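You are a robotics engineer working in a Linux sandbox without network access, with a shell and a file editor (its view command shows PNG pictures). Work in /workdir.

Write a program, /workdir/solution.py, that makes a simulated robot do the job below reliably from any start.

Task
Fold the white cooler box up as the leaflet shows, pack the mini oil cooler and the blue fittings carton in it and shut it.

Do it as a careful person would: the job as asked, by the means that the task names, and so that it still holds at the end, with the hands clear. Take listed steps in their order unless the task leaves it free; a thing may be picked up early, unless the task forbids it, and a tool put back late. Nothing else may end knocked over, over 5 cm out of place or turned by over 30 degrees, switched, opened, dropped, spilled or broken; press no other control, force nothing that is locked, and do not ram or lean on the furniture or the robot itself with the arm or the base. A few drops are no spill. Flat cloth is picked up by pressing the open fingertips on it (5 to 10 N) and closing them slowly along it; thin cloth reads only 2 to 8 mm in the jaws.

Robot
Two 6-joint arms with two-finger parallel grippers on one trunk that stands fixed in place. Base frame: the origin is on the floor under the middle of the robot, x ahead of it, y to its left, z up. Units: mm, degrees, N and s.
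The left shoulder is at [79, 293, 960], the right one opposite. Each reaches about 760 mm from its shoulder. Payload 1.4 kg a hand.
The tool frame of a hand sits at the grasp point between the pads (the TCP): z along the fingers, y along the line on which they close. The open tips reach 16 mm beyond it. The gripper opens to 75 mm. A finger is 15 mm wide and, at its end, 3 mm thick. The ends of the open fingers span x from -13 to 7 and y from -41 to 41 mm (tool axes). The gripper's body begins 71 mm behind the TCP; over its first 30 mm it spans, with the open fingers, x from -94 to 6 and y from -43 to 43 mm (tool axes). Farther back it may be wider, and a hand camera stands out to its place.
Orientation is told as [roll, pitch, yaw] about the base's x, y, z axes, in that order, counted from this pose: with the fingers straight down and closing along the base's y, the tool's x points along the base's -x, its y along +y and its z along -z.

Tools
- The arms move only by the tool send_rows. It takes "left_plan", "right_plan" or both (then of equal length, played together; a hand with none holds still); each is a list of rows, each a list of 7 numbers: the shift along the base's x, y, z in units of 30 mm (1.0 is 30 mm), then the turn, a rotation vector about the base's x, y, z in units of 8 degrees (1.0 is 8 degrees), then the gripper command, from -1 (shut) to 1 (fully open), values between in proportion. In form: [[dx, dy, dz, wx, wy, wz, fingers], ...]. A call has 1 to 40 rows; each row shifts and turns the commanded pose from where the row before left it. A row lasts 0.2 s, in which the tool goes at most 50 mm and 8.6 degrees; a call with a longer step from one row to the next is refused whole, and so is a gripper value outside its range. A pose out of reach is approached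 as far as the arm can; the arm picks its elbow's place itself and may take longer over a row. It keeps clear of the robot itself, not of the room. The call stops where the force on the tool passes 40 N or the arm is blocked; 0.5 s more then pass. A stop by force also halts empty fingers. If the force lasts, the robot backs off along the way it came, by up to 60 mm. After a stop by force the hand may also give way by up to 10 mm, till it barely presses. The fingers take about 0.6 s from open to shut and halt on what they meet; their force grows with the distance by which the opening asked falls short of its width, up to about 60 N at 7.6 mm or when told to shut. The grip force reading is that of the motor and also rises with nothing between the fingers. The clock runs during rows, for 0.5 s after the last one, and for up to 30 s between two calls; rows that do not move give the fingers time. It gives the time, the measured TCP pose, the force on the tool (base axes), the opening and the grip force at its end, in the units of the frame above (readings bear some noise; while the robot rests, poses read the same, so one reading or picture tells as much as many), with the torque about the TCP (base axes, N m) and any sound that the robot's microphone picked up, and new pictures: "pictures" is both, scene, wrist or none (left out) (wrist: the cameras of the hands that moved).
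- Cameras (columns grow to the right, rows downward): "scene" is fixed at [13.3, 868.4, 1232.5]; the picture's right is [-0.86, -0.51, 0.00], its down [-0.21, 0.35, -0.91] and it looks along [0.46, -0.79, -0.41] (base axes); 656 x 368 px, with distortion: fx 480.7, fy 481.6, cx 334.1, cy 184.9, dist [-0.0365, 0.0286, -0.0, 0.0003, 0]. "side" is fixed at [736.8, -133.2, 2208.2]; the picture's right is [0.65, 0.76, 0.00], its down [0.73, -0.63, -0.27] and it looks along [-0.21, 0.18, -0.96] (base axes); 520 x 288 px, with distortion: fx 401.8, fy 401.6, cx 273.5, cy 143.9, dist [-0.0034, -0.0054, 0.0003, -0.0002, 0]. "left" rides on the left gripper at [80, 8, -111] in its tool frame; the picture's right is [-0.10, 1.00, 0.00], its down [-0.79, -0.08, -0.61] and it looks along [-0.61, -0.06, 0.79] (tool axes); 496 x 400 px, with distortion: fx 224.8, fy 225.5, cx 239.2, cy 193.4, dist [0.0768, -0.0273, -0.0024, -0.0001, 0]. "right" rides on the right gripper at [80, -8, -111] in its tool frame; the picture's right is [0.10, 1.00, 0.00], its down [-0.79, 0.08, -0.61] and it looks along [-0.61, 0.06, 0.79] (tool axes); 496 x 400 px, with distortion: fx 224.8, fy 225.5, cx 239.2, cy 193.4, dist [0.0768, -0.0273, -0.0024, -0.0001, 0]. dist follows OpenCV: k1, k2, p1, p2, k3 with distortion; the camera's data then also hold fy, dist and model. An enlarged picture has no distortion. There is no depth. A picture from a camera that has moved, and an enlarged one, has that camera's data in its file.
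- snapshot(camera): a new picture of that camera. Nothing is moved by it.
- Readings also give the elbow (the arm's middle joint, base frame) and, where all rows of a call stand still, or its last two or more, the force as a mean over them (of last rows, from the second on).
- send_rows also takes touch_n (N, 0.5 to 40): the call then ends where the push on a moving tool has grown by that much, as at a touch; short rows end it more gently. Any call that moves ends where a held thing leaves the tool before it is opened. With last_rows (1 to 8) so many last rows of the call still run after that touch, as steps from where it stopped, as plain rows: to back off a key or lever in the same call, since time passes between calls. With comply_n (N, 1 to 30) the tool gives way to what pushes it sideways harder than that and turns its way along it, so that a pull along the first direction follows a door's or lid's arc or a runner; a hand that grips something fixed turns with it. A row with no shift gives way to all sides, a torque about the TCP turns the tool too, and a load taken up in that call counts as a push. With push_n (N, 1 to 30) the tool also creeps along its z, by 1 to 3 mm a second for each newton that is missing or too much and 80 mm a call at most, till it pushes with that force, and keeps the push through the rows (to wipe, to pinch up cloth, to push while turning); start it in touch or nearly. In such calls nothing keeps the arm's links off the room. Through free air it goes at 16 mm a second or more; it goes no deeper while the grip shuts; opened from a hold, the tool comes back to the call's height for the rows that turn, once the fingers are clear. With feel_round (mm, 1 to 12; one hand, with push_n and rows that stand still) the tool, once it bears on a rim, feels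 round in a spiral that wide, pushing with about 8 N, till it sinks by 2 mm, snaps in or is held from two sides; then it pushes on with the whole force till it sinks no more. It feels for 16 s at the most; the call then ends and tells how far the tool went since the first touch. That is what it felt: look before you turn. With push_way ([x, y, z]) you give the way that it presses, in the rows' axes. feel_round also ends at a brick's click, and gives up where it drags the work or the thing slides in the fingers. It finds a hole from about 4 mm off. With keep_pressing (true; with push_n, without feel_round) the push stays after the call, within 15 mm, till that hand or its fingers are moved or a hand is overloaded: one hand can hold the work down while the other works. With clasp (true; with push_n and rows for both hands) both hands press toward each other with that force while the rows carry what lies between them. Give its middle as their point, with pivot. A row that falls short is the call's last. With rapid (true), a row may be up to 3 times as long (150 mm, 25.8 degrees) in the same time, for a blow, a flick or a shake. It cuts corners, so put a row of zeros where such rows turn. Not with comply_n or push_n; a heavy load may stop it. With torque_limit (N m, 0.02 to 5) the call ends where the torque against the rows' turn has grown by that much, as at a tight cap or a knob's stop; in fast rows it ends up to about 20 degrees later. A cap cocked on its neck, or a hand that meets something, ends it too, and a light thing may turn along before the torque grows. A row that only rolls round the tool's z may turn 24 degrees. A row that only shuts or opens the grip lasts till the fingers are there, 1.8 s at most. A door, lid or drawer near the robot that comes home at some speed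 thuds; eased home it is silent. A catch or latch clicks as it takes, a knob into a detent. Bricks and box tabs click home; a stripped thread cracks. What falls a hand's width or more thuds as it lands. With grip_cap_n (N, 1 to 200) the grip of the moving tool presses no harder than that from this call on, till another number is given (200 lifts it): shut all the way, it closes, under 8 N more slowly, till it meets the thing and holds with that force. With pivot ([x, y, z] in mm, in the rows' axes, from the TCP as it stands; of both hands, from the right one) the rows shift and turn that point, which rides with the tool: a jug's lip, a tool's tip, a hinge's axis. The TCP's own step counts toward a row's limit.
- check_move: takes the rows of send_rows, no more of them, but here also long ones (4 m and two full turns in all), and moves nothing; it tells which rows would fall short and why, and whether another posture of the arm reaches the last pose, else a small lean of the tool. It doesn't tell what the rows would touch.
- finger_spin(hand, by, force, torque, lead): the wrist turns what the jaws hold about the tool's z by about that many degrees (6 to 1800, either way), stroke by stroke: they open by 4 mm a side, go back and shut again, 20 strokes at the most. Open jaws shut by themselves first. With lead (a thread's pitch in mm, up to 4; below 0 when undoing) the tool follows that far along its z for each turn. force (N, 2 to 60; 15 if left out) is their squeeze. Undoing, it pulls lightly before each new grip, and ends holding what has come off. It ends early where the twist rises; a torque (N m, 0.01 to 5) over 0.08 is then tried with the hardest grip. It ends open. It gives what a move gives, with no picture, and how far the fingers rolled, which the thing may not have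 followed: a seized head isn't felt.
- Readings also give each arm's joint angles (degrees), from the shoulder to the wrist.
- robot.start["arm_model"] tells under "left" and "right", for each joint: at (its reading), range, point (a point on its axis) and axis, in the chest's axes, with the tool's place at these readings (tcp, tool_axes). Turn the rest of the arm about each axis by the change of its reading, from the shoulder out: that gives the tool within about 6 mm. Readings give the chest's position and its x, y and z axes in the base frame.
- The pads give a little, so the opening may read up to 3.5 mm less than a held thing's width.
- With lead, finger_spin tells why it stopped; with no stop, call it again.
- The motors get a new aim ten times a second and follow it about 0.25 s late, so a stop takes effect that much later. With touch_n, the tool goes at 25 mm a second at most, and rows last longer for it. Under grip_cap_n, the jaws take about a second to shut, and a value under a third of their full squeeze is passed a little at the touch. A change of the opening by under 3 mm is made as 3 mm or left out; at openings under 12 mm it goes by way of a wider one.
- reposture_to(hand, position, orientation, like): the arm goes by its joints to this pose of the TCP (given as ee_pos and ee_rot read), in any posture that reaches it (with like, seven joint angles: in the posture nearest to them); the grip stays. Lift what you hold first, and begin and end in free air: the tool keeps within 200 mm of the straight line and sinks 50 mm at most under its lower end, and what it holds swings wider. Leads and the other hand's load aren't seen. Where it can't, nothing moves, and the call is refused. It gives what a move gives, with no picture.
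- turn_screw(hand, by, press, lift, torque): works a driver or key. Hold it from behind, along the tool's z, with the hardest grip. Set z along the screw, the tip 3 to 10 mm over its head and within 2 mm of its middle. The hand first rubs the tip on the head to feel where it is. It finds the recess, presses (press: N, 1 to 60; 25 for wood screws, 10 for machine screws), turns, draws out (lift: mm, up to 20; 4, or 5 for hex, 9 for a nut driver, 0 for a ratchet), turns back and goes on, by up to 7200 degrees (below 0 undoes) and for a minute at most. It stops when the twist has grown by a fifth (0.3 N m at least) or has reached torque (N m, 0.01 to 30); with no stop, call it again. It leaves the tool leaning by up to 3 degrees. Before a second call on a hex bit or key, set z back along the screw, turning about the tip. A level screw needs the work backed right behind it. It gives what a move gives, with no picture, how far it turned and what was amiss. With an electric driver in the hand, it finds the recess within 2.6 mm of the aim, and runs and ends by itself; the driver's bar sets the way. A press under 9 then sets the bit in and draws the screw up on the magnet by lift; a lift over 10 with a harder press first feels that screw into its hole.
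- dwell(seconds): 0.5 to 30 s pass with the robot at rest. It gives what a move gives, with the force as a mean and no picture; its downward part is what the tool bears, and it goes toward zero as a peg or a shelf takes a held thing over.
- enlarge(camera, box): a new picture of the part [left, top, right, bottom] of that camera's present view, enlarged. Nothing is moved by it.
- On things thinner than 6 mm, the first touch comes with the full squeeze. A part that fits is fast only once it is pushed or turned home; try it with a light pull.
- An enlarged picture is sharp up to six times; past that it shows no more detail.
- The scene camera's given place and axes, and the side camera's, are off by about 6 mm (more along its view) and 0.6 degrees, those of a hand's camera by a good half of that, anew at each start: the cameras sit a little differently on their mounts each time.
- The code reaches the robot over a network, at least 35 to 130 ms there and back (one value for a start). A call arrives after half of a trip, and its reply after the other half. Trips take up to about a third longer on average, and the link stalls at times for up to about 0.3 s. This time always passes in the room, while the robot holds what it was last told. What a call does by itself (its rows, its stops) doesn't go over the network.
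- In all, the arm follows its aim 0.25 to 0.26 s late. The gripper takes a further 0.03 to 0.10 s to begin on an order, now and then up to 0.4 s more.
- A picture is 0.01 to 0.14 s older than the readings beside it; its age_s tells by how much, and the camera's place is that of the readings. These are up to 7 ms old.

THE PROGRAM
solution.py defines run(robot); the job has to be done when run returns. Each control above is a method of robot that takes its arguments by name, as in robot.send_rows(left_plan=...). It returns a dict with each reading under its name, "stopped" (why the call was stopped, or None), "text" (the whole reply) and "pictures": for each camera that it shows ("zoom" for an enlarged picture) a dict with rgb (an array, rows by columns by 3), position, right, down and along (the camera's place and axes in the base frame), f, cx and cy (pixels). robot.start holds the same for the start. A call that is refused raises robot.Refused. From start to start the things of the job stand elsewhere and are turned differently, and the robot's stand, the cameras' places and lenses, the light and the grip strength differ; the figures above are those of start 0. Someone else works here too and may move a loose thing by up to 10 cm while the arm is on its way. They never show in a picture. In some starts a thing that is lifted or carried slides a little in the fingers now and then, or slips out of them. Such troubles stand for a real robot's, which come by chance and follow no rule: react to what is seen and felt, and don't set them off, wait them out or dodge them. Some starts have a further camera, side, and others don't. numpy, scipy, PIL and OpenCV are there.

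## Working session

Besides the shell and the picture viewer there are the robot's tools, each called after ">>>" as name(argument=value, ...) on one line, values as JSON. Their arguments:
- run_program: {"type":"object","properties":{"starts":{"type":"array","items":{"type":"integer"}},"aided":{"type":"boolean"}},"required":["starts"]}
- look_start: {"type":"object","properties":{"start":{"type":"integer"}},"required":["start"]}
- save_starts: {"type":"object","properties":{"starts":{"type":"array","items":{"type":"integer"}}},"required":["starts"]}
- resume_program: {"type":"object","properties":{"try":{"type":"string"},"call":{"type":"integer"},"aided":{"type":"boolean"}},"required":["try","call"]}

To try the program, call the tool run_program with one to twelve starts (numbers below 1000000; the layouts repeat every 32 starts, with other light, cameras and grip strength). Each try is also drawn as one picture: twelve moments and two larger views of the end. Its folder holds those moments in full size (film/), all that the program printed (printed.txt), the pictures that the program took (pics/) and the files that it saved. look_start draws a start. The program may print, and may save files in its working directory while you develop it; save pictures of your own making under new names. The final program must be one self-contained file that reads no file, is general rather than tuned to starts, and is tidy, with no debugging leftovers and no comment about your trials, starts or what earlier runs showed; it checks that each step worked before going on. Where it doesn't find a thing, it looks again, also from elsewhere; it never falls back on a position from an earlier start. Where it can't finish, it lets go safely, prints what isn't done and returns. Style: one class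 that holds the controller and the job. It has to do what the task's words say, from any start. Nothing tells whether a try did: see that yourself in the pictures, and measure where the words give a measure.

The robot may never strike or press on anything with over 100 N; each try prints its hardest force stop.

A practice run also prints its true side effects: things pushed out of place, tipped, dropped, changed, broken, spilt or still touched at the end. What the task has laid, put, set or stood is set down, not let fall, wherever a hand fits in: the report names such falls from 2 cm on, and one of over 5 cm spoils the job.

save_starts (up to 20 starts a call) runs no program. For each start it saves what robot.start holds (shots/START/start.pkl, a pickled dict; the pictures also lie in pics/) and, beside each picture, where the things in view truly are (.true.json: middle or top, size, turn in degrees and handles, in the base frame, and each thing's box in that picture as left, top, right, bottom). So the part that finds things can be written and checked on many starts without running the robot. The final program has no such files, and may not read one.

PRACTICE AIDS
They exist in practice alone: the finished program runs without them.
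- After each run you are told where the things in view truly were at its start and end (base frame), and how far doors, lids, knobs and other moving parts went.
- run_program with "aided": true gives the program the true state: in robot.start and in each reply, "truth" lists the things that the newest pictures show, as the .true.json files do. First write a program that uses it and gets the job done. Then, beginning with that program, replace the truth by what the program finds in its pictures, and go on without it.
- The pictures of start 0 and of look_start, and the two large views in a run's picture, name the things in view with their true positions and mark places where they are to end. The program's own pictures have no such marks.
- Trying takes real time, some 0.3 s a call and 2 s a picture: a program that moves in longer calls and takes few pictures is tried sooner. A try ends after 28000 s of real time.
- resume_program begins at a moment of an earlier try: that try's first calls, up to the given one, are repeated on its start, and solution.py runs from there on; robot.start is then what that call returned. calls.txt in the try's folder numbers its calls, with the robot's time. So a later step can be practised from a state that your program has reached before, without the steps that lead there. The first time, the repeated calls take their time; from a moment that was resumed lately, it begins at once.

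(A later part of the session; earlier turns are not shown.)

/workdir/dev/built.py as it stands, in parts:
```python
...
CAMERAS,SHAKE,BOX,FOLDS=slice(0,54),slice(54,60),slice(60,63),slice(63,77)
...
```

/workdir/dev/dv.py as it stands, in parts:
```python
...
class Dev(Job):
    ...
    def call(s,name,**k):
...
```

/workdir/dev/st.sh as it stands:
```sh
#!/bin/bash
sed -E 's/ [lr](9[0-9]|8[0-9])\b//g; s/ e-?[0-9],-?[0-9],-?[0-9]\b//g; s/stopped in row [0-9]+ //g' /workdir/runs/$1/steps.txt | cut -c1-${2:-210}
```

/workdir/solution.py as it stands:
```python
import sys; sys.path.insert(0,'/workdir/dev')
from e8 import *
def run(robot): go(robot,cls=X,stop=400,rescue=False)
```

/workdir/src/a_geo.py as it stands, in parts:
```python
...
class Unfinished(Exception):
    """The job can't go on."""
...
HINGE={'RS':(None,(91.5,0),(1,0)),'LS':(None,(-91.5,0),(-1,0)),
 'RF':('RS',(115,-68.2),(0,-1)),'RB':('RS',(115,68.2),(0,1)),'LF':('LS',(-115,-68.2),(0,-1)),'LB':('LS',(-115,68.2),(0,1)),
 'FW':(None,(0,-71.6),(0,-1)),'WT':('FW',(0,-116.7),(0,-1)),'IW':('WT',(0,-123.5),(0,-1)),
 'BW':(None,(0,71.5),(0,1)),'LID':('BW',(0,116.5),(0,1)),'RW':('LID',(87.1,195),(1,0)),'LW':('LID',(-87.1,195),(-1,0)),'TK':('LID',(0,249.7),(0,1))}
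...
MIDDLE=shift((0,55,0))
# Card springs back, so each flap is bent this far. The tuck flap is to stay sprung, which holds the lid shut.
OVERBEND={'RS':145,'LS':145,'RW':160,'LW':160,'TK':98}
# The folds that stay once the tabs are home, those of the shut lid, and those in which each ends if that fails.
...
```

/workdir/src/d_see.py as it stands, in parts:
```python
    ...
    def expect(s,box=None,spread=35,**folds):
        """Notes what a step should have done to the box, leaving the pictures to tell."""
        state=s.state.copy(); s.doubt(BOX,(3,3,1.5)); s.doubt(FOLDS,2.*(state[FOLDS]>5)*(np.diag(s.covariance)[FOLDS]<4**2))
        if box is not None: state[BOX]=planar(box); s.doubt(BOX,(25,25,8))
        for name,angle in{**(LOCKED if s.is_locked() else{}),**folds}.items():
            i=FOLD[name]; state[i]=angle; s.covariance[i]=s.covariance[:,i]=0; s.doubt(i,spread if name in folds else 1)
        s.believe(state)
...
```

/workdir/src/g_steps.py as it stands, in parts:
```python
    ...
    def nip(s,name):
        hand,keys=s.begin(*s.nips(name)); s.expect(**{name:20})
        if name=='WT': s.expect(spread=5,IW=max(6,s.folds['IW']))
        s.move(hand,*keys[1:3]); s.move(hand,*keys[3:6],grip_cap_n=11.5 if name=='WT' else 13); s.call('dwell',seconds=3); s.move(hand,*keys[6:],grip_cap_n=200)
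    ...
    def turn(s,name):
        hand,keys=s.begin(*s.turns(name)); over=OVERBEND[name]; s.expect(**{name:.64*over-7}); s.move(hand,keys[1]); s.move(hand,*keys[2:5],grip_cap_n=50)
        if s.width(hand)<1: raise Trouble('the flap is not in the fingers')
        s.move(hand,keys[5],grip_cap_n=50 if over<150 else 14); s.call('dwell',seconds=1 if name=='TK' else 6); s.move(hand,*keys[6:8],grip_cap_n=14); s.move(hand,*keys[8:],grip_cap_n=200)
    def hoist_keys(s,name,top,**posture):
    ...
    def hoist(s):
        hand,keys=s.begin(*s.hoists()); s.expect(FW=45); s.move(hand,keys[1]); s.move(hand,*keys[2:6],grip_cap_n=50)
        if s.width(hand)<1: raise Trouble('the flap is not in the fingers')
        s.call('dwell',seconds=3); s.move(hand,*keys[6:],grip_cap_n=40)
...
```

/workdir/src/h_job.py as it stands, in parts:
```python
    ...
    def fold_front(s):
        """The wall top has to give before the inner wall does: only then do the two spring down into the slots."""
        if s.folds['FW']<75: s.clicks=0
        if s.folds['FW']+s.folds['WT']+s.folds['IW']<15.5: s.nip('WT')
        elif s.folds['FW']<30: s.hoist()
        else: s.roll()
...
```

```bash
cd /workdir; python3 - <<'E'
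import sys; sys.path.insert(0,'dev'); from ed import *
sub('src/a_geo.py',("OVERBEND={'RS':145,'LS':145,'RW':160,'LW':160,'TK':98}","OVERBEND={'RS':150,'LS':150,'RW':160,'LW':160,'TK':98}\nHOLD={'RS':25,'LS':25,'RW':6,'LW':6,'TK':1}"),
("so each flap is bent this far.","so each flap is bent this far and held so many seconds."))
sub('src/g_steps.py',("s.call('dwell',seconds=1 if name=='TK' else 6)","s.expect(spread=10,**{ear:-10 for ear in HINGE if HINGE[ear][0]==name})\n        s.call('dwell',seconds=HOLD[name])"))
sub('src/d_see.py',("2.*(state[FOLDS]>5)","2.*(abs(state[FOLDS])>5)"))
sub('src/h_job.py',("if s.folds['FW']+s.folds['WT']+s.folds['IW']<15.5: s.nip('WT')\n        elif s.folds['FW']<30: s.hoist()","if s.folds['FW']+s.folds['WT']+s.folds['IW']<min(18,11+3*s.tried['hoist']): s.nip('WT')\n        elif s.folds['FW']<30: s.tried['hoist']+=1; s.hoist()"))
E
grep -n "def turn(s" -A5 src/g_steps.py | cut -c1-230; python3 dev/build.py
cat > dev/e8.py <<'E'
from dv import *
class X(Dev):
    def pack_all(s): raise Unfinished('locked')
    def roll(s):
        try: super().roll()
        finally: s.stop=0
E
```

```text
42:    def turn(s,name):
43-        hand,keys=s.begin(*s.turns(name)); over=OVERBEND[name]; s.expect(**{name:.64*over-7}); s.move(hand,keys[1]); s.move(hand,*keys[2:5],grip_cap_n=50)
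44-        if s.width(hand)<1: raise Trouble('the flap is not in the fingers')
45-        s.move(hand,keys[5],grip_cap_n=50 if over<150 else 14); s.expect(spread=10,**{ear:-10 for ear in HINGE if HINGE[ear][0]==name})
46-        s.call('dwell',seconds=HOLD[name]); s.move(hand,*keys[6:8],grip_cap_n=14); s.move(hand,*keys[8:],grip_cap_n=200)
47-    def hoist_keys(s,name,top,**posture):
```

```bash
cd /workdir; sed -i 's/stop=400/stop=900/' solution.py; cat solution.py
```

```text
import sys; sys.path.insert(0,'/workdir/dev')
from e8 import *
def run(robot): go(robot,cls=X,stop=900,rescue=False)
```

>>> run_program(starts=[3,8,11,12], aided=true)

```text
start 3: the program ran to its end; ended at 544 s after 339 calls; force stops 0; side effects: none; picture: runs/080_start3/film.png
truly, at the start (base frame, mm): white cooler box middle [465.0, 88.0, 741.0], turned -75.0 degrees; mini oil cooler middle [471.0, -151.0, 753.0], turned 165.0 degrees; white cooler box inside top [466.0, 88.0, 743.0], turned -75.0 degrees; blue fittings carton middle [305.0, -159.0, 753.0], turned -102.0 degrees; white cooler box left front ear middle [341.0, 172.0, 741.0], turned to -0.0 degrees (shut 90.0, open 0.0); white cooler box inner wall middle [324.0, 49.0, 741.0], turned to 0.0 degrees (shut 90.0, open 0.0); white cooler box wall top middle [349.0, 56.0, 741.0], turned to -0.0 degrees (shut 90.0, open 0.0); white cooler box front wall middle [374.0, 63.0, 741.0], turned to -0.0 degrees (shut 90.0, open 0.0); white cooler box left side middle [434.0, 198.0, 741.0], turned to 0.0 degrees (shut 90.0, open 0.0); white cooler box right front ear middle [402.0, -48.0, 741.0], turned to -0.0 degrees (shut 90.0, open 0.0); white cooler box left back ear middle [525.0, 222.0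, 741.0], turned to 0.0 degrees (shut 90.0, open 0.0); white cooler box right side middle [495.0, -22.0, 741.0], turned to 0.0 degrees (shut 90.0, open 0.0); white cooler box back wall middle [555.0, 113.0, 741.0], turned to -0.0 degrees (shut 90.0, open 0.0); white cooler box right back ear middle [585.0, 3.0, 741.0], turned to 0.0 degrees (shut 90.0, open 0.0); white cooler box left lid wing middle [616.0, 237.0, 741.0], turned to 0.0 degrees (shut 90.0, open 0.0); white cooler box lid middle [641.0, 136.0, 741.0], turned to 0.0 degrees (shut 90.0, open 0.0)
truly, at the end (base frame, mm): white cooler box middle [349.0, 37.0, 741.0], turned 10.0 degrees; mini oil cooler middle [494.0, -226.0, 753.0], turned 178.0 degrees; white cooler box inside top [349.0, 38.0, 743.0], turned 10.0 degrees; blue fittings carton middle [321.0, -242.0, 753.0], turned 178.0 degrees; white cooler box left back ear middle [272.0, 94.0, 764.0], turned to 87.2 degrees (shut 90.0, open 0.0); white cooler box right back ear middle [402.0, 117.0, 764.0], turned to 85.3 degrees (shut 90.0, open 0.0); white cooler box back wall middle [333.0, 129.0, 742.0], turned to 0.0 degrees (shut 90.0, open 0.0); white cooler box lid middle [317.0, 217.0, 742.0], turned to -0.0 degrees (shut 90.0, open 0.0); white cooler box wall top middle [361.0, -31.0, 787.0], turned to 76.7 degrees (shut 90.0, open 0.0); white cooler box left front ear middle [299.0, -42.0, 764.0], turned to 89.6 degrees (shut 90.0, open 0.0); white cooler box left lid wing middle [214.0, 202.0, 742.0], turned to 0.1 degrees (shut 90.0, open 0.0); white cooler box front wall middle [361.0, -34.0, 764.0], turned to 89.5 degrees (shut 90.0, open 0.0); white cooler box left side middle [259.0, 21.0, 764.0], turned to 89.8 degrees (shut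 90.0, open 0.0); white cooler box inner wall middle [360.0, -27.0, 766.0], turned to 102.1 degrees (shut 90.0, open 0.0); white cooler box right lid wing middle [419.0, 238.0, 742.0], turned to 0.2 degrees (shut 90.0, open 0.0); white cooler box right side middle [439.0, 53.0, 764.0], turned to 89.6 degrees (shut 90.0, open 0.0)
truly, parts that move: white cooler box left front ear turns from 90 (shut) to 0 (open) degrees: -0 at the start, -27.8 to 151.5 on the way, 89.6 at the end; white cooler box inner wall turns from 90 (shut) to 0 (open) degrees: 0 at the start, 0 to 108.4 on the way, 102.1 at the end; white cooler box wall top turns from 90 (shut) to 0 (open) degrees: -0 at the start, -0 to 98 on the way, 76.7 at the end; white cooler box front wall turns from 90 (shut) to 0 (open) degrees: -0 at the start, -0.3 to 90.6 on the way, 89.5 at the end; white cooler box left side turns from 90 (shut) to 0 (open) degrees: 0 at the start, 0 to 147.9 on the way, 89.8 at the end; white cooler box right front ear turns from 90 (shut) to 0 (open) degrees: -0 at the start, -23.3 to 147.1 on the way, 89.6 at the end; white cooler box left back ear turns from 90 (shut) to 0 (open) degrees: 0 at the start, -27.8 to 151.8 on the way, 87.2 at the end; white cooler box right side turns from 90 (shut) to 0 (open) degrees: 0 at the start, -0.1 to 146.2 on the way, 89.6 at the end
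 UNFINISHED Unfinished('stop') t540 real 824

start 8: the program ran to its end; ended at 486 s after 292 calls; force stops 0; side effects: none; picture: runs/080_start8/film.png
truly, at the start (base frame, mm): white cooler box middle [404.0, 26.0, 741.0], turned -110.0 degrees; mini oil cooler middle [570.0, -300.0, 753.0], turned -175.0 degrees; white cooler box inside top [406.0, 26.0, 743.0], turned -110.0 degrees; blue fittings carton middle [412.0, -202.0, 753.0], turned 175.0 degrees; white cooler box front wall middle [316.0, 59.0, 741.0], turned to -0.0 degrees (shut 90.0, open 0.0); white cooler box wall top middle [292.0, 67.0, 741.0], turned to -0.0 degrees (shut 90.0, open 0.0); white cooler box inner wall middle [268.0, 76.0, 741.0], turned to 0.0 degrees (shut 90.0, open 0.0); white cooler box left front ear middle [353.0, 166.0, 741.0], turned to -0.0 degrees (shut 90.0, open 0.0); white cooler box right front ear middle [274.0, -48.0, 741.0], turned to -0.0 degrees (shut 90.0, open 0.0); white cooler box left side middle [444.0, 133.0, 741.0], turned to 0.0 degrees (shut 90.0, open 0.0); white cooler box right side middle [365.0, -81.0, 741.0], turned to 0.0 degrees (shut 90.0, open 0.0); white cooler box back wall middle [493.0, -6.0, 741.0], turned to -0.0 degrees (shut 90.0, open 0.0); white cooler box left back ear middle [532.0, 101.0, 741.0], turned to 0.0 degrees (shut 90.0, open 0.0); white cooler box right back ear middle [453.0, -113.0, 741.0], turned to 0.0 degrees (shut 90.0, open 0.0); white cooler box lid middle [577.0, -37.0, 741.0], turned to 0.0 degrees (shut 90.0, open 0.0); white cooler box left lid wing middle [615.0, 60.0, 741.0], turned to 0.0 degrees (shut 90.0, open 0.0)
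truly, at the end (base frame, mm): white cooler box middle [352.0, 35.0, 741.0], turned 11.0 degrees; mini oil cooler middle [570.0, -300.0, 753.0], turned -175.0 degrees; white cooler box inside top [351.0, 37.0, 743.0], turned 11.0 degrees; blue fittings carton middle [412.0, -202.0, 753.0], turned 175.0 degrees; white cooler box left back ear middle [273.0, 92.0, 764.0], turned to 86.7 degrees (shut 90.0, open 0.0); white cooler box right back ear middle [404.0, 118.0, 764.0], turned to 82.8 degrees (shut 90.0, open 0.0); white cooler box wall top middle [364.0, -32.0, 787.0], turned to 76.7 degrees (shut 90.0, open 0.0); white cooler box lid middle [318.0, 216.0, 742.0], turned to -0.1 degrees (shut 90.0, open 0.0); white cooler box back wall middle [334.0, 128.0, 742.0], turned to 0.0 degrees (shut 90.0, open 0.0); white cooler box left front ear middle [302.0, -43.0, 764.0], turned to 89.6 degrees (shut 90.0, open 0.0); white cooler box left lid wing middle [215.0, 199.0, 742.0], turned to 0.2 degrees (shut 90.0, open 0.0); white cooler box front wall middle [365.0, -35.0, 764.0], turned to 89.5 degrees (shut 90.0, open 0.0); white cooler box inner wall middle [363.0, -28.0, 766.0], turned to 102.2 degrees (shut 90.0, open 0.0); white cooler box left side middle [261.0, 19.0, 764.0], turned to 89.1 degrees (shut 90.0, open 0.0); white cooler box right lid wing middle [420.0, 237.0, 742.0], turned to 0.1 degrees (shut 90.0, open 0.0); white cooler box lid flap middle [302.0, 299.0, 742.0], turned to 0.2 degrees (shut 90.0, open 0.0)
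truly, parts that move: white cooler box front wall turns from 90 (shut) to 0 (open) degrees: -0 at the start, -0.9 to 90.6 on the way, 89.5 at the end; white cooler box wall top turns from 90 (shut) to 0 (open) degrees: -0 at the start, -0 to 97.3 on the way, 76.7 at the end; white cooler box inner wall turns from 90 (shut) to 0 (open) degrees: 0 at the start, 0 to 109.8 on the way, 102.2 at the end; white cooler box left front ear turns from 90 (shut) to 0 (open) degrees: -0 at the start, -23.8 to 152.5 on the way, 89.6 at the end; white cooler box right front ear turns from 90 (shut) to 0 (open) degrees: -0 at the start, -25.8 to 150.9 on the way, 89.6 at the end; white cooler box left side turns from 90 (shut) to 0 (open) degrees: 0 at the start, -0.1 to 146.4 on the way, 89.1 at the end; white cooler box right side turns from 90 (shut) to 0 (open) degrees: 0 at the start, 0 to 147 on the way, 89.6 at the end; white cooler box back wall turns from 90 (shut) to 0 (open) degrees: -0 at the start, -0.3 to 5.8 on the way, 0 at the end
 UNFINISHED Unfinished('stop') t482 real 731

start 11: the program ran to its end; ended at 539 s after 333 calls; force stops 0; side effects: none; picture: runs/080_start11/film.png
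truly, at the start (base frame, mm): white cooler box middle [401.0, 101.0, 741.0], turned -122.0 degrees; mini oil cooler middle [316.0, -157.0, 753.0], turned 82.0 degrees; white cooler box inside top [403.0, 100.0, 743.0], turned -122.0 degrees; blue fittings carton middle [491.0, -129.0, 753.0], turned -38.0 degrees; white cooler box front wall middle [321.0, 150.0, 741.0], turned to -0.0 degrees (shut 90.0, open 0.0); white cooler box wall top middle [299.0, 164.0, 741.0], turned to -0.0 degrees (shut 90.0, open 0.0); white cooler box inner wall middle [277.0, 177.0, 741.0], turned to -0.0 degrees (shut 90.0, open 0.0); white cooler box left front ear middle [379.0, 249.0, 741.0], turned to -0.0 degrees (shut 90.0, open 0.0); white cooler box left side middle [461.0, 198.0, 741.0], turned to 0.0 degrees (shut 90.0, open 0.0); white cooler box right front ear middle [259.0, 54.0, 741.0], turned to -0.0 degrees (shut 90.0, open 0.0); white cooler box right back ear middle [422.0, -45.0, 741.0], turned to 0.0 degrees (shut 90.0, open 0.0); white cooler box right side middle [342.0, 4.0, 741.0], turned to 0.0 degrees (shut 90.0, open 0.0); white cooler box back wall middle [482.0, 51.0, 741.0], turned to -0.0 degrees (shut 90.0, open 0.0); white cooler box right lid wing middle [505.0, -85.0, 741.0], turned to 0.0 degrees (shut 90.0, open 0.0); white cooler box left back ear middle [541.0, 149.0, 741.0], turned to 0.0 degrees (shut 90.0, open 0.0); white cooler box lid middle [558.0, 5.0, 741.0], turned to -0.0 degrees (shut 90.0, open 0.0)
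truly, at the end (base frame, mm): white cooler box middle [332.0, 80.0, 742.0], turned 10.0 degrees; mini oil cooler middle [589.0, -106.0, 753.0], turned 33.0 degrees; white cooler box inside top [332.0, 82.0, 743.0], turned 10.0 degrees; blue fittings carton middle [438.0, -194.0, 753.0], turned 0.0 degrees; white cooler box right lid wing middle [401.0, 282.0, 742.0], turned to 0.1 degrees (shut 90.0, open 0.0); white cooler box lid middle [299.0, 261.0, 742.0], turned to -0.1 degrees (shut 90.0, open 0.0); white cooler box right back ear middle [385.0, 161.0, 765.0], turned to 86.0 degrees (shut 90.0, open 0.0); white cooler box lid flap middle [284.0, 344.0, 742.0], turned to 0.2 degrees (shut 90.0, open 0.0); white cooler box back wall middle [315.0, 173.0, 742.0], turned to 0.1 degrees (shut 90.0, open 0.0); white cooler box left back ear middle [254.0, 137.0, 765.0], turned to 86.6 degrees (shut 90.0, open 0.0); white cooler box left lid wing middle [196.0, 245.0, 742.0], turned to 0.2 degrees (shut 90.0, open 0.0); white cooler box right side middle [423.0, 97.0, 764.0], turned to 88.7 degrees (shut 90.0, open 0.0); white cooler box inner wall middle [353.0, -37.0, 797.0], turned to 3.9 degrees (shut 90.0, open 0.0); white cooler box wall top middle [351.0, -24.0, 776.0], turned to 11.2 degrees (shut 90.0, open 0.0); white cooler box left side middle [241.0, 64.0, 764.0], turned to 88.5 degrees (shut 90.0, open 0.0); white cooler box right front ear middle [407.0, 23.0, 765.0], turned to 87.4 degrees (shut 90.0, open 0.0)
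truly, parts that move: white cooler box front wall turns from 90 (shut) to 0 (open) degrees: -0 at the start, -0.2 to 89.3 on the way, 44 at the end; white cooler box wall top turns from 90 (shut) to 0 (open) degrees: -0 at the start, -0.1 to 28.2 on the way, 11.2 at the end; white cooler box inner wall turns from 90 (shut) to 0 (open) degrees: -0 at the start, -3.7 to 15.9 on the way, 3.9 at the end; white cooler box left front ear turns from 90 (shut) to 0 (open) degrees: -0 at the start, -30.1 to 151.3 on the way, 87.5 at the end; white cooler box left side turns from 90 (shut) to 0 (open) degrees: 0 at the start, 0 to 148.8 on the way, 88.5 at the end; white cooler box right front ear turns from 90 (shut) to 0 (open) degrees: -0 at the start, -28.1 to 151.2 on the way, 87.4 at the end; white cooler box right back ear turns from 90 (shut) to 0 (open) degrees: 0 at the start, -28.7 to 149.2 on the way, 86 at the end; white cooler box right side turns from 90 (shut) to 0 (open) degrees: 0 at the start, 0 to 148.3 on the way, 88.7 at the end
 UNFINISHED Unfinished('stop') t539 real 809

start 12: the program ran to its end; ended at 509 s after 301 calls; force stops 0; side effects: none; picture: runs/080_start12/film.png
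truly, at the start (base frame, mm): white cooler box middle [423.0, 30.0, 741.0], turned 4.0 degrees; mini oil cooler middle [604.0, -92.0, 753.0], turned -137.0 degrees; white cooler box inside top [423.0, 31.0, 743.0], turned 4.0 degrees; blue fittings carton middle [522.0, -220.0, 753.0], turned 86.0 degrees; folded blue t-shirt middle [482.0, 566.0, 769.0], turned -89.0 degrees; folded blue t-shirt middle [490.0, 557.0, 749.0], turned -91.0 degrees; white cooler box lid flap middle [406.0, 297.0, 741.0], turned to 0.0 degrees (shut 90.0, open 0.0); white cooler box lid middle [411.0, 213.0, 741.0], turned to 0.0 degrees (shut 90.0, open 0.0); white cooler box left lid wing middle [308.0, 209.0, 741.0], turned to 0.0 degrees (shut 90.0, open 0.0); white cooler box right lid wing middle [515.0, 222.0, 741.0], turned to 0.0 degrees (shut 90.0, open 0.0); white cooler box back wall middle [417.0, 124.0, 741.0], turned to -0.0 degrees (shut 90.0, open 0.0); white cooler box left back ear middle [303.0, 116.0, 741.0], turned to 0.0 degrees (shut 90.0, open 0.0); white cooler box right back ear middle [531.0, 130.0, 741.0], turned to 0.0 degrees (shut 90.0, open 0.0)
truly, at the end (base frame, mm): white cooler box middle [365.0, 32.0, 741.0], turned 9.0 degrees; mini oil cooler middle [370.0, -231.0, 753.0], turned 177.0 degrees; white cooler box inside top [364.0, 34.0, 743.0], turned 9.0 degrees; blue fittings carton middle [522.0, -220.0, 753.0], turned 86.0 degrees; white cooler box left back ear middle [288.0, 91.0, 764.0], turned to 86.5 degrees (shut 90.0, open 0.0); white cooler box right back ear middle [419.0, 112.0, 764.0], turned to 86.1 degrees (shut 90.0, open 0.0); white cooler box back wall middle [350.0, 125.0, 742.0], turned to 0.1 degrees (shut 90.0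, open 0.0); white cooler box lid middle [335.0, 213.0, 742.0], turned to -0.1 degrees (shut 90.0, open 0.0); white cooler box wall top middle [376.0, -35.0, 787.0], turned to 78.7 degrees (shut 90.0, open 0.0); white cooler box left front ear middle [313.0, -45.0, 764.0], turned to 89.6 degrees (shut 90.0, open 0.0); white cooler box left lid wing middle [232.0, 199.0, 742.0], turned to 0.2 degrees (shut 90.0, open 0.0); white cooler box front wall middle [376.0, -39.0, 764.0], turned to 89.5 degrees (shut 90.0, open 0.0); white cooler box left side middle [274.0, 18.0, 764.0], turned to 90.2 degrees (shut 90.0, open 0.0); white cooler box inner wall middle [375.0, -32.0, 766.0], turned to 100.2 degrees (shut 90.0, open 0.0); white cooler box right lid wing middle [438.0, 233.0, 742.0], turned to 0.4 degrees (shut 90.0, open 0.0); white cooler box lid flap middle [322.0, 297.0, 742.0], turned to 0.1 degrees (shut 90.0, open 0.0)
truly, parts that move: white cooler box lid flap turns from 90 (shut) to 0 (open) degrees: 0 at the start, 0 to 0.2 on the way, 0.1 at the end; white cooler box lid turns from 90 (shut) to 0 (open) degrees: 0 at the start, -0.1 to 0.8 on the way, -0.1 at the end; white cooler box left lid wing turns from 90 (shut) to 0 (open) degrees: 0 at the start, 0 to 0.3 on the way, 0.2 at the end; white cooler box right lid wing turns from 90 (shut) to 0 (open) degrees: 0 at the start, 0 to 0.4 on the way, 0.4 at the end; white cooler box back wall turns from 90 (shut) to 0 (open) degrees: -0 at the start, -1 to 5.5 on the way, 0.1 at the end; white cooler box left back ear turns from 90 (shut) to 0 (open) degrees: 0 at the start, -43.2 to 151.2 on the way, 86.5 at the end; white cooler box right back ear turns from 90 (shut) to 0 (open) degrees: 0 at the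 start, -25.7 to 151.2 on the way, 86.1 at the end; white cooler box left front ear turns from 90 (shut) to 0 (open) degrees: -0 at the start, -42.7 to 152 on the way, 89.6 at the end
 UNFINISHED Unfinished('stop') t505 real 750
```

```bash
cd /workdir; cat > dev/s2.sh <<'E'
#!/bin/bash
# s2.sh RUN [width]: compact step log without the box's place
/workdir/dev/st.sh $1 400 | sed -E 's/ B[0-9]+,-?[0-9]+,-?[0-9]+( e[-0-9,]+)?//; s/ (mini|blue)@[-0-9,]+//g; s/ [lr][5-7][0-9]\b//g; s/STOP([0-9]+)\(\((left|right) hand\): the /STOP\1(/g; s/ TROUBLE\(\((left|right) hand\): the [a-z ]*\)//g' | cut -c1-${2:-150}
E
chmod +x dev/s2.sh; for n in 3 8 11 12; do echo "== $n"; dev/s2.sh 080_start$n | grep -v "^ >\|^ slid\|^ shift\|^ carry\|^ ff"; done
```

```text
== 3
 nipLS:L(0,0,-1,50) LS21+1 [39 t57]
 turnLS:L(0,12,-1,15) LF-13+1 LS88-1 LB-13+3 [55 t103]
 nipRS:L(0,0,1,50) RS26-0 [83 t138]
 turnRS:L(0,-12,1,15) RF-10+0 RS87-0 RB-11-1 [97 t182]
 earRF:R(0,1,0,152) RF85-0 [191 t313]
 earLF:R(-12,-1,28,152) LF87-0 [211 t350]
 earLB:R(0,-1,0,152) r32! r19! LB88+0 [229 t388]
 earRB:L(0,1,0,152) RB86+1 [250 t427]
 nipWT:R(26,-7,1,42) WT7-3 [264 t448]
 nipWT:R(26,0,1,42) WT15-2 [275 t466]
 hoistWT:R(0,0,1,15,75) FW38+1 [291 t494]
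 roll:R(20,0,-1) HEARD(click, click) DECIDE(90,80,99) IW102-3 WT77+3 FW90+0 RF90+0 RS90+1 [321 t540]
 UNFINISHED Unfinished('stop')
== 8
 nipLS:L(48,0,-1,50) LS26-0 [37 t53]
 turnLS:L(0,12,-1,15) LF-11+0 LS87-1 LB-11+1 [52 t99]
 nipRS:L(0,0,1,50) RS26-0 [80 t134]
 turnRS:L(0,-22,1,15) RF-12-3 RS88+2 RB-12+0 [97 t182]
 earRF:R(0,1,0,152) RF86-0 [132 t237]
 earLF:R(0,-1,28,152) LF88-0 [152 t274]
 earLB:R(0,-1,0,152) LB87+1 [171 t314]
 earRB:L(0,1,0,152) l35 RB84+0 [189 t350]
 nipWT:R(26,-7,1,42) WT4+1 IW7-1 [204 t373]
 nipWT:R(26,0,1,42) WT4+10 IW21-13 RF82+4 [228 t410]
 hoistWT:R(-22,0,1,15,75) FW38-0 WT7+7 IW21-8 RF87-1 [248 t444]
 roll:R(20,0,-1) DECIDE(90,80,99) FW90+0 WT77+3 IW102-3 RS90+1 [277 t482]
 UNFINISHED Unfinished('stop')
== 11
 nipLS:L(0,0,-1,50) LS26+0 [60 t79]
 turnLS:L(0,12,-1,15) LF-14+4 LS89-1 LB-15+5 [75 t125]
 nipRS:L(0,0,1,50) RS26-0 [102 t160]
 turnRS:L(0,-22,1,15) RF-13+0 RB-14-1 RS89+1 [119 t207]
 earRF:R(0,1,0,152) RF87-0 [174 t291]
 earLF:R(-12,-1,28,152) LF87+0 [191 t326]
 earLB:R(0,-1,0,152) r42! SHORT199(row 1 (row 1: the arm would meet the robot's body; short by 3.0 mm and 0.0 degrees)) TROUBLE(a row fell short) SHOR
 earLB:R(0,-1,28,152) LB87+0 [223 t386]
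 earRB:L(0,1,0,152) RB86+1 [241 t423]
 nipWT:R(26,-7,1,42) r48 WT9-3 [256 t445]
 hoistWT:R(22,-12,1,15,75) FW32+0 WT12-6 IW4+5 [276 t476]
 roll:R(-20,25,-1) r46! TROUBLE(the wall is not in the fingers) DECIDE(33,7,9) r0! FW44+0 WT11-5 [318 t539]
 UNFINISHED Unfinished('stop')
== 12
 nipRS:R(48,0,1,50) STOP63(held thing lef) RS18+1 [66 t88]
 turnRS:R(0,-22,1,15) RB-12+2 RF-12-1 RS88-1 [83 t137]
 nipLS:L(0,0,-1,50) LS17-0 [112 t175]
 turnLS:L(0,0,-1,15) LB-21+5 LF-20+12 LS90-1 [126 t220]
 earRF:R(0,1,0,152) LF-20+6 RF87-0 [161 t274]
 earLF:R(0,-1,28,152) LF88-0 [180 t311]
 earLB:R(0,-1,0,152) r32! LB87+1 [197 t347]
 earRB:L(0,1,0,152) RB86+1 [215 t383]
 nipWT:R(26,-7,1,42) IW10-4 [228 t406]
 nipWT:R(26,0,1,42) IW25-15 WT2+12 RF82+5 [241 t424]
 hoistWT:R(0,0,1,15,75) IW24-8 WT4+8 FW40-0 RF87-1 RS85+0 [257 t455]
 roll:R(20,0,-1) HEARD(click, click) DECIDE(90,80,99) IW100-1 WT79+1 FW90-0 RS90+1 [286 t505]
 UNFINISHED Unfinished('stop')
```

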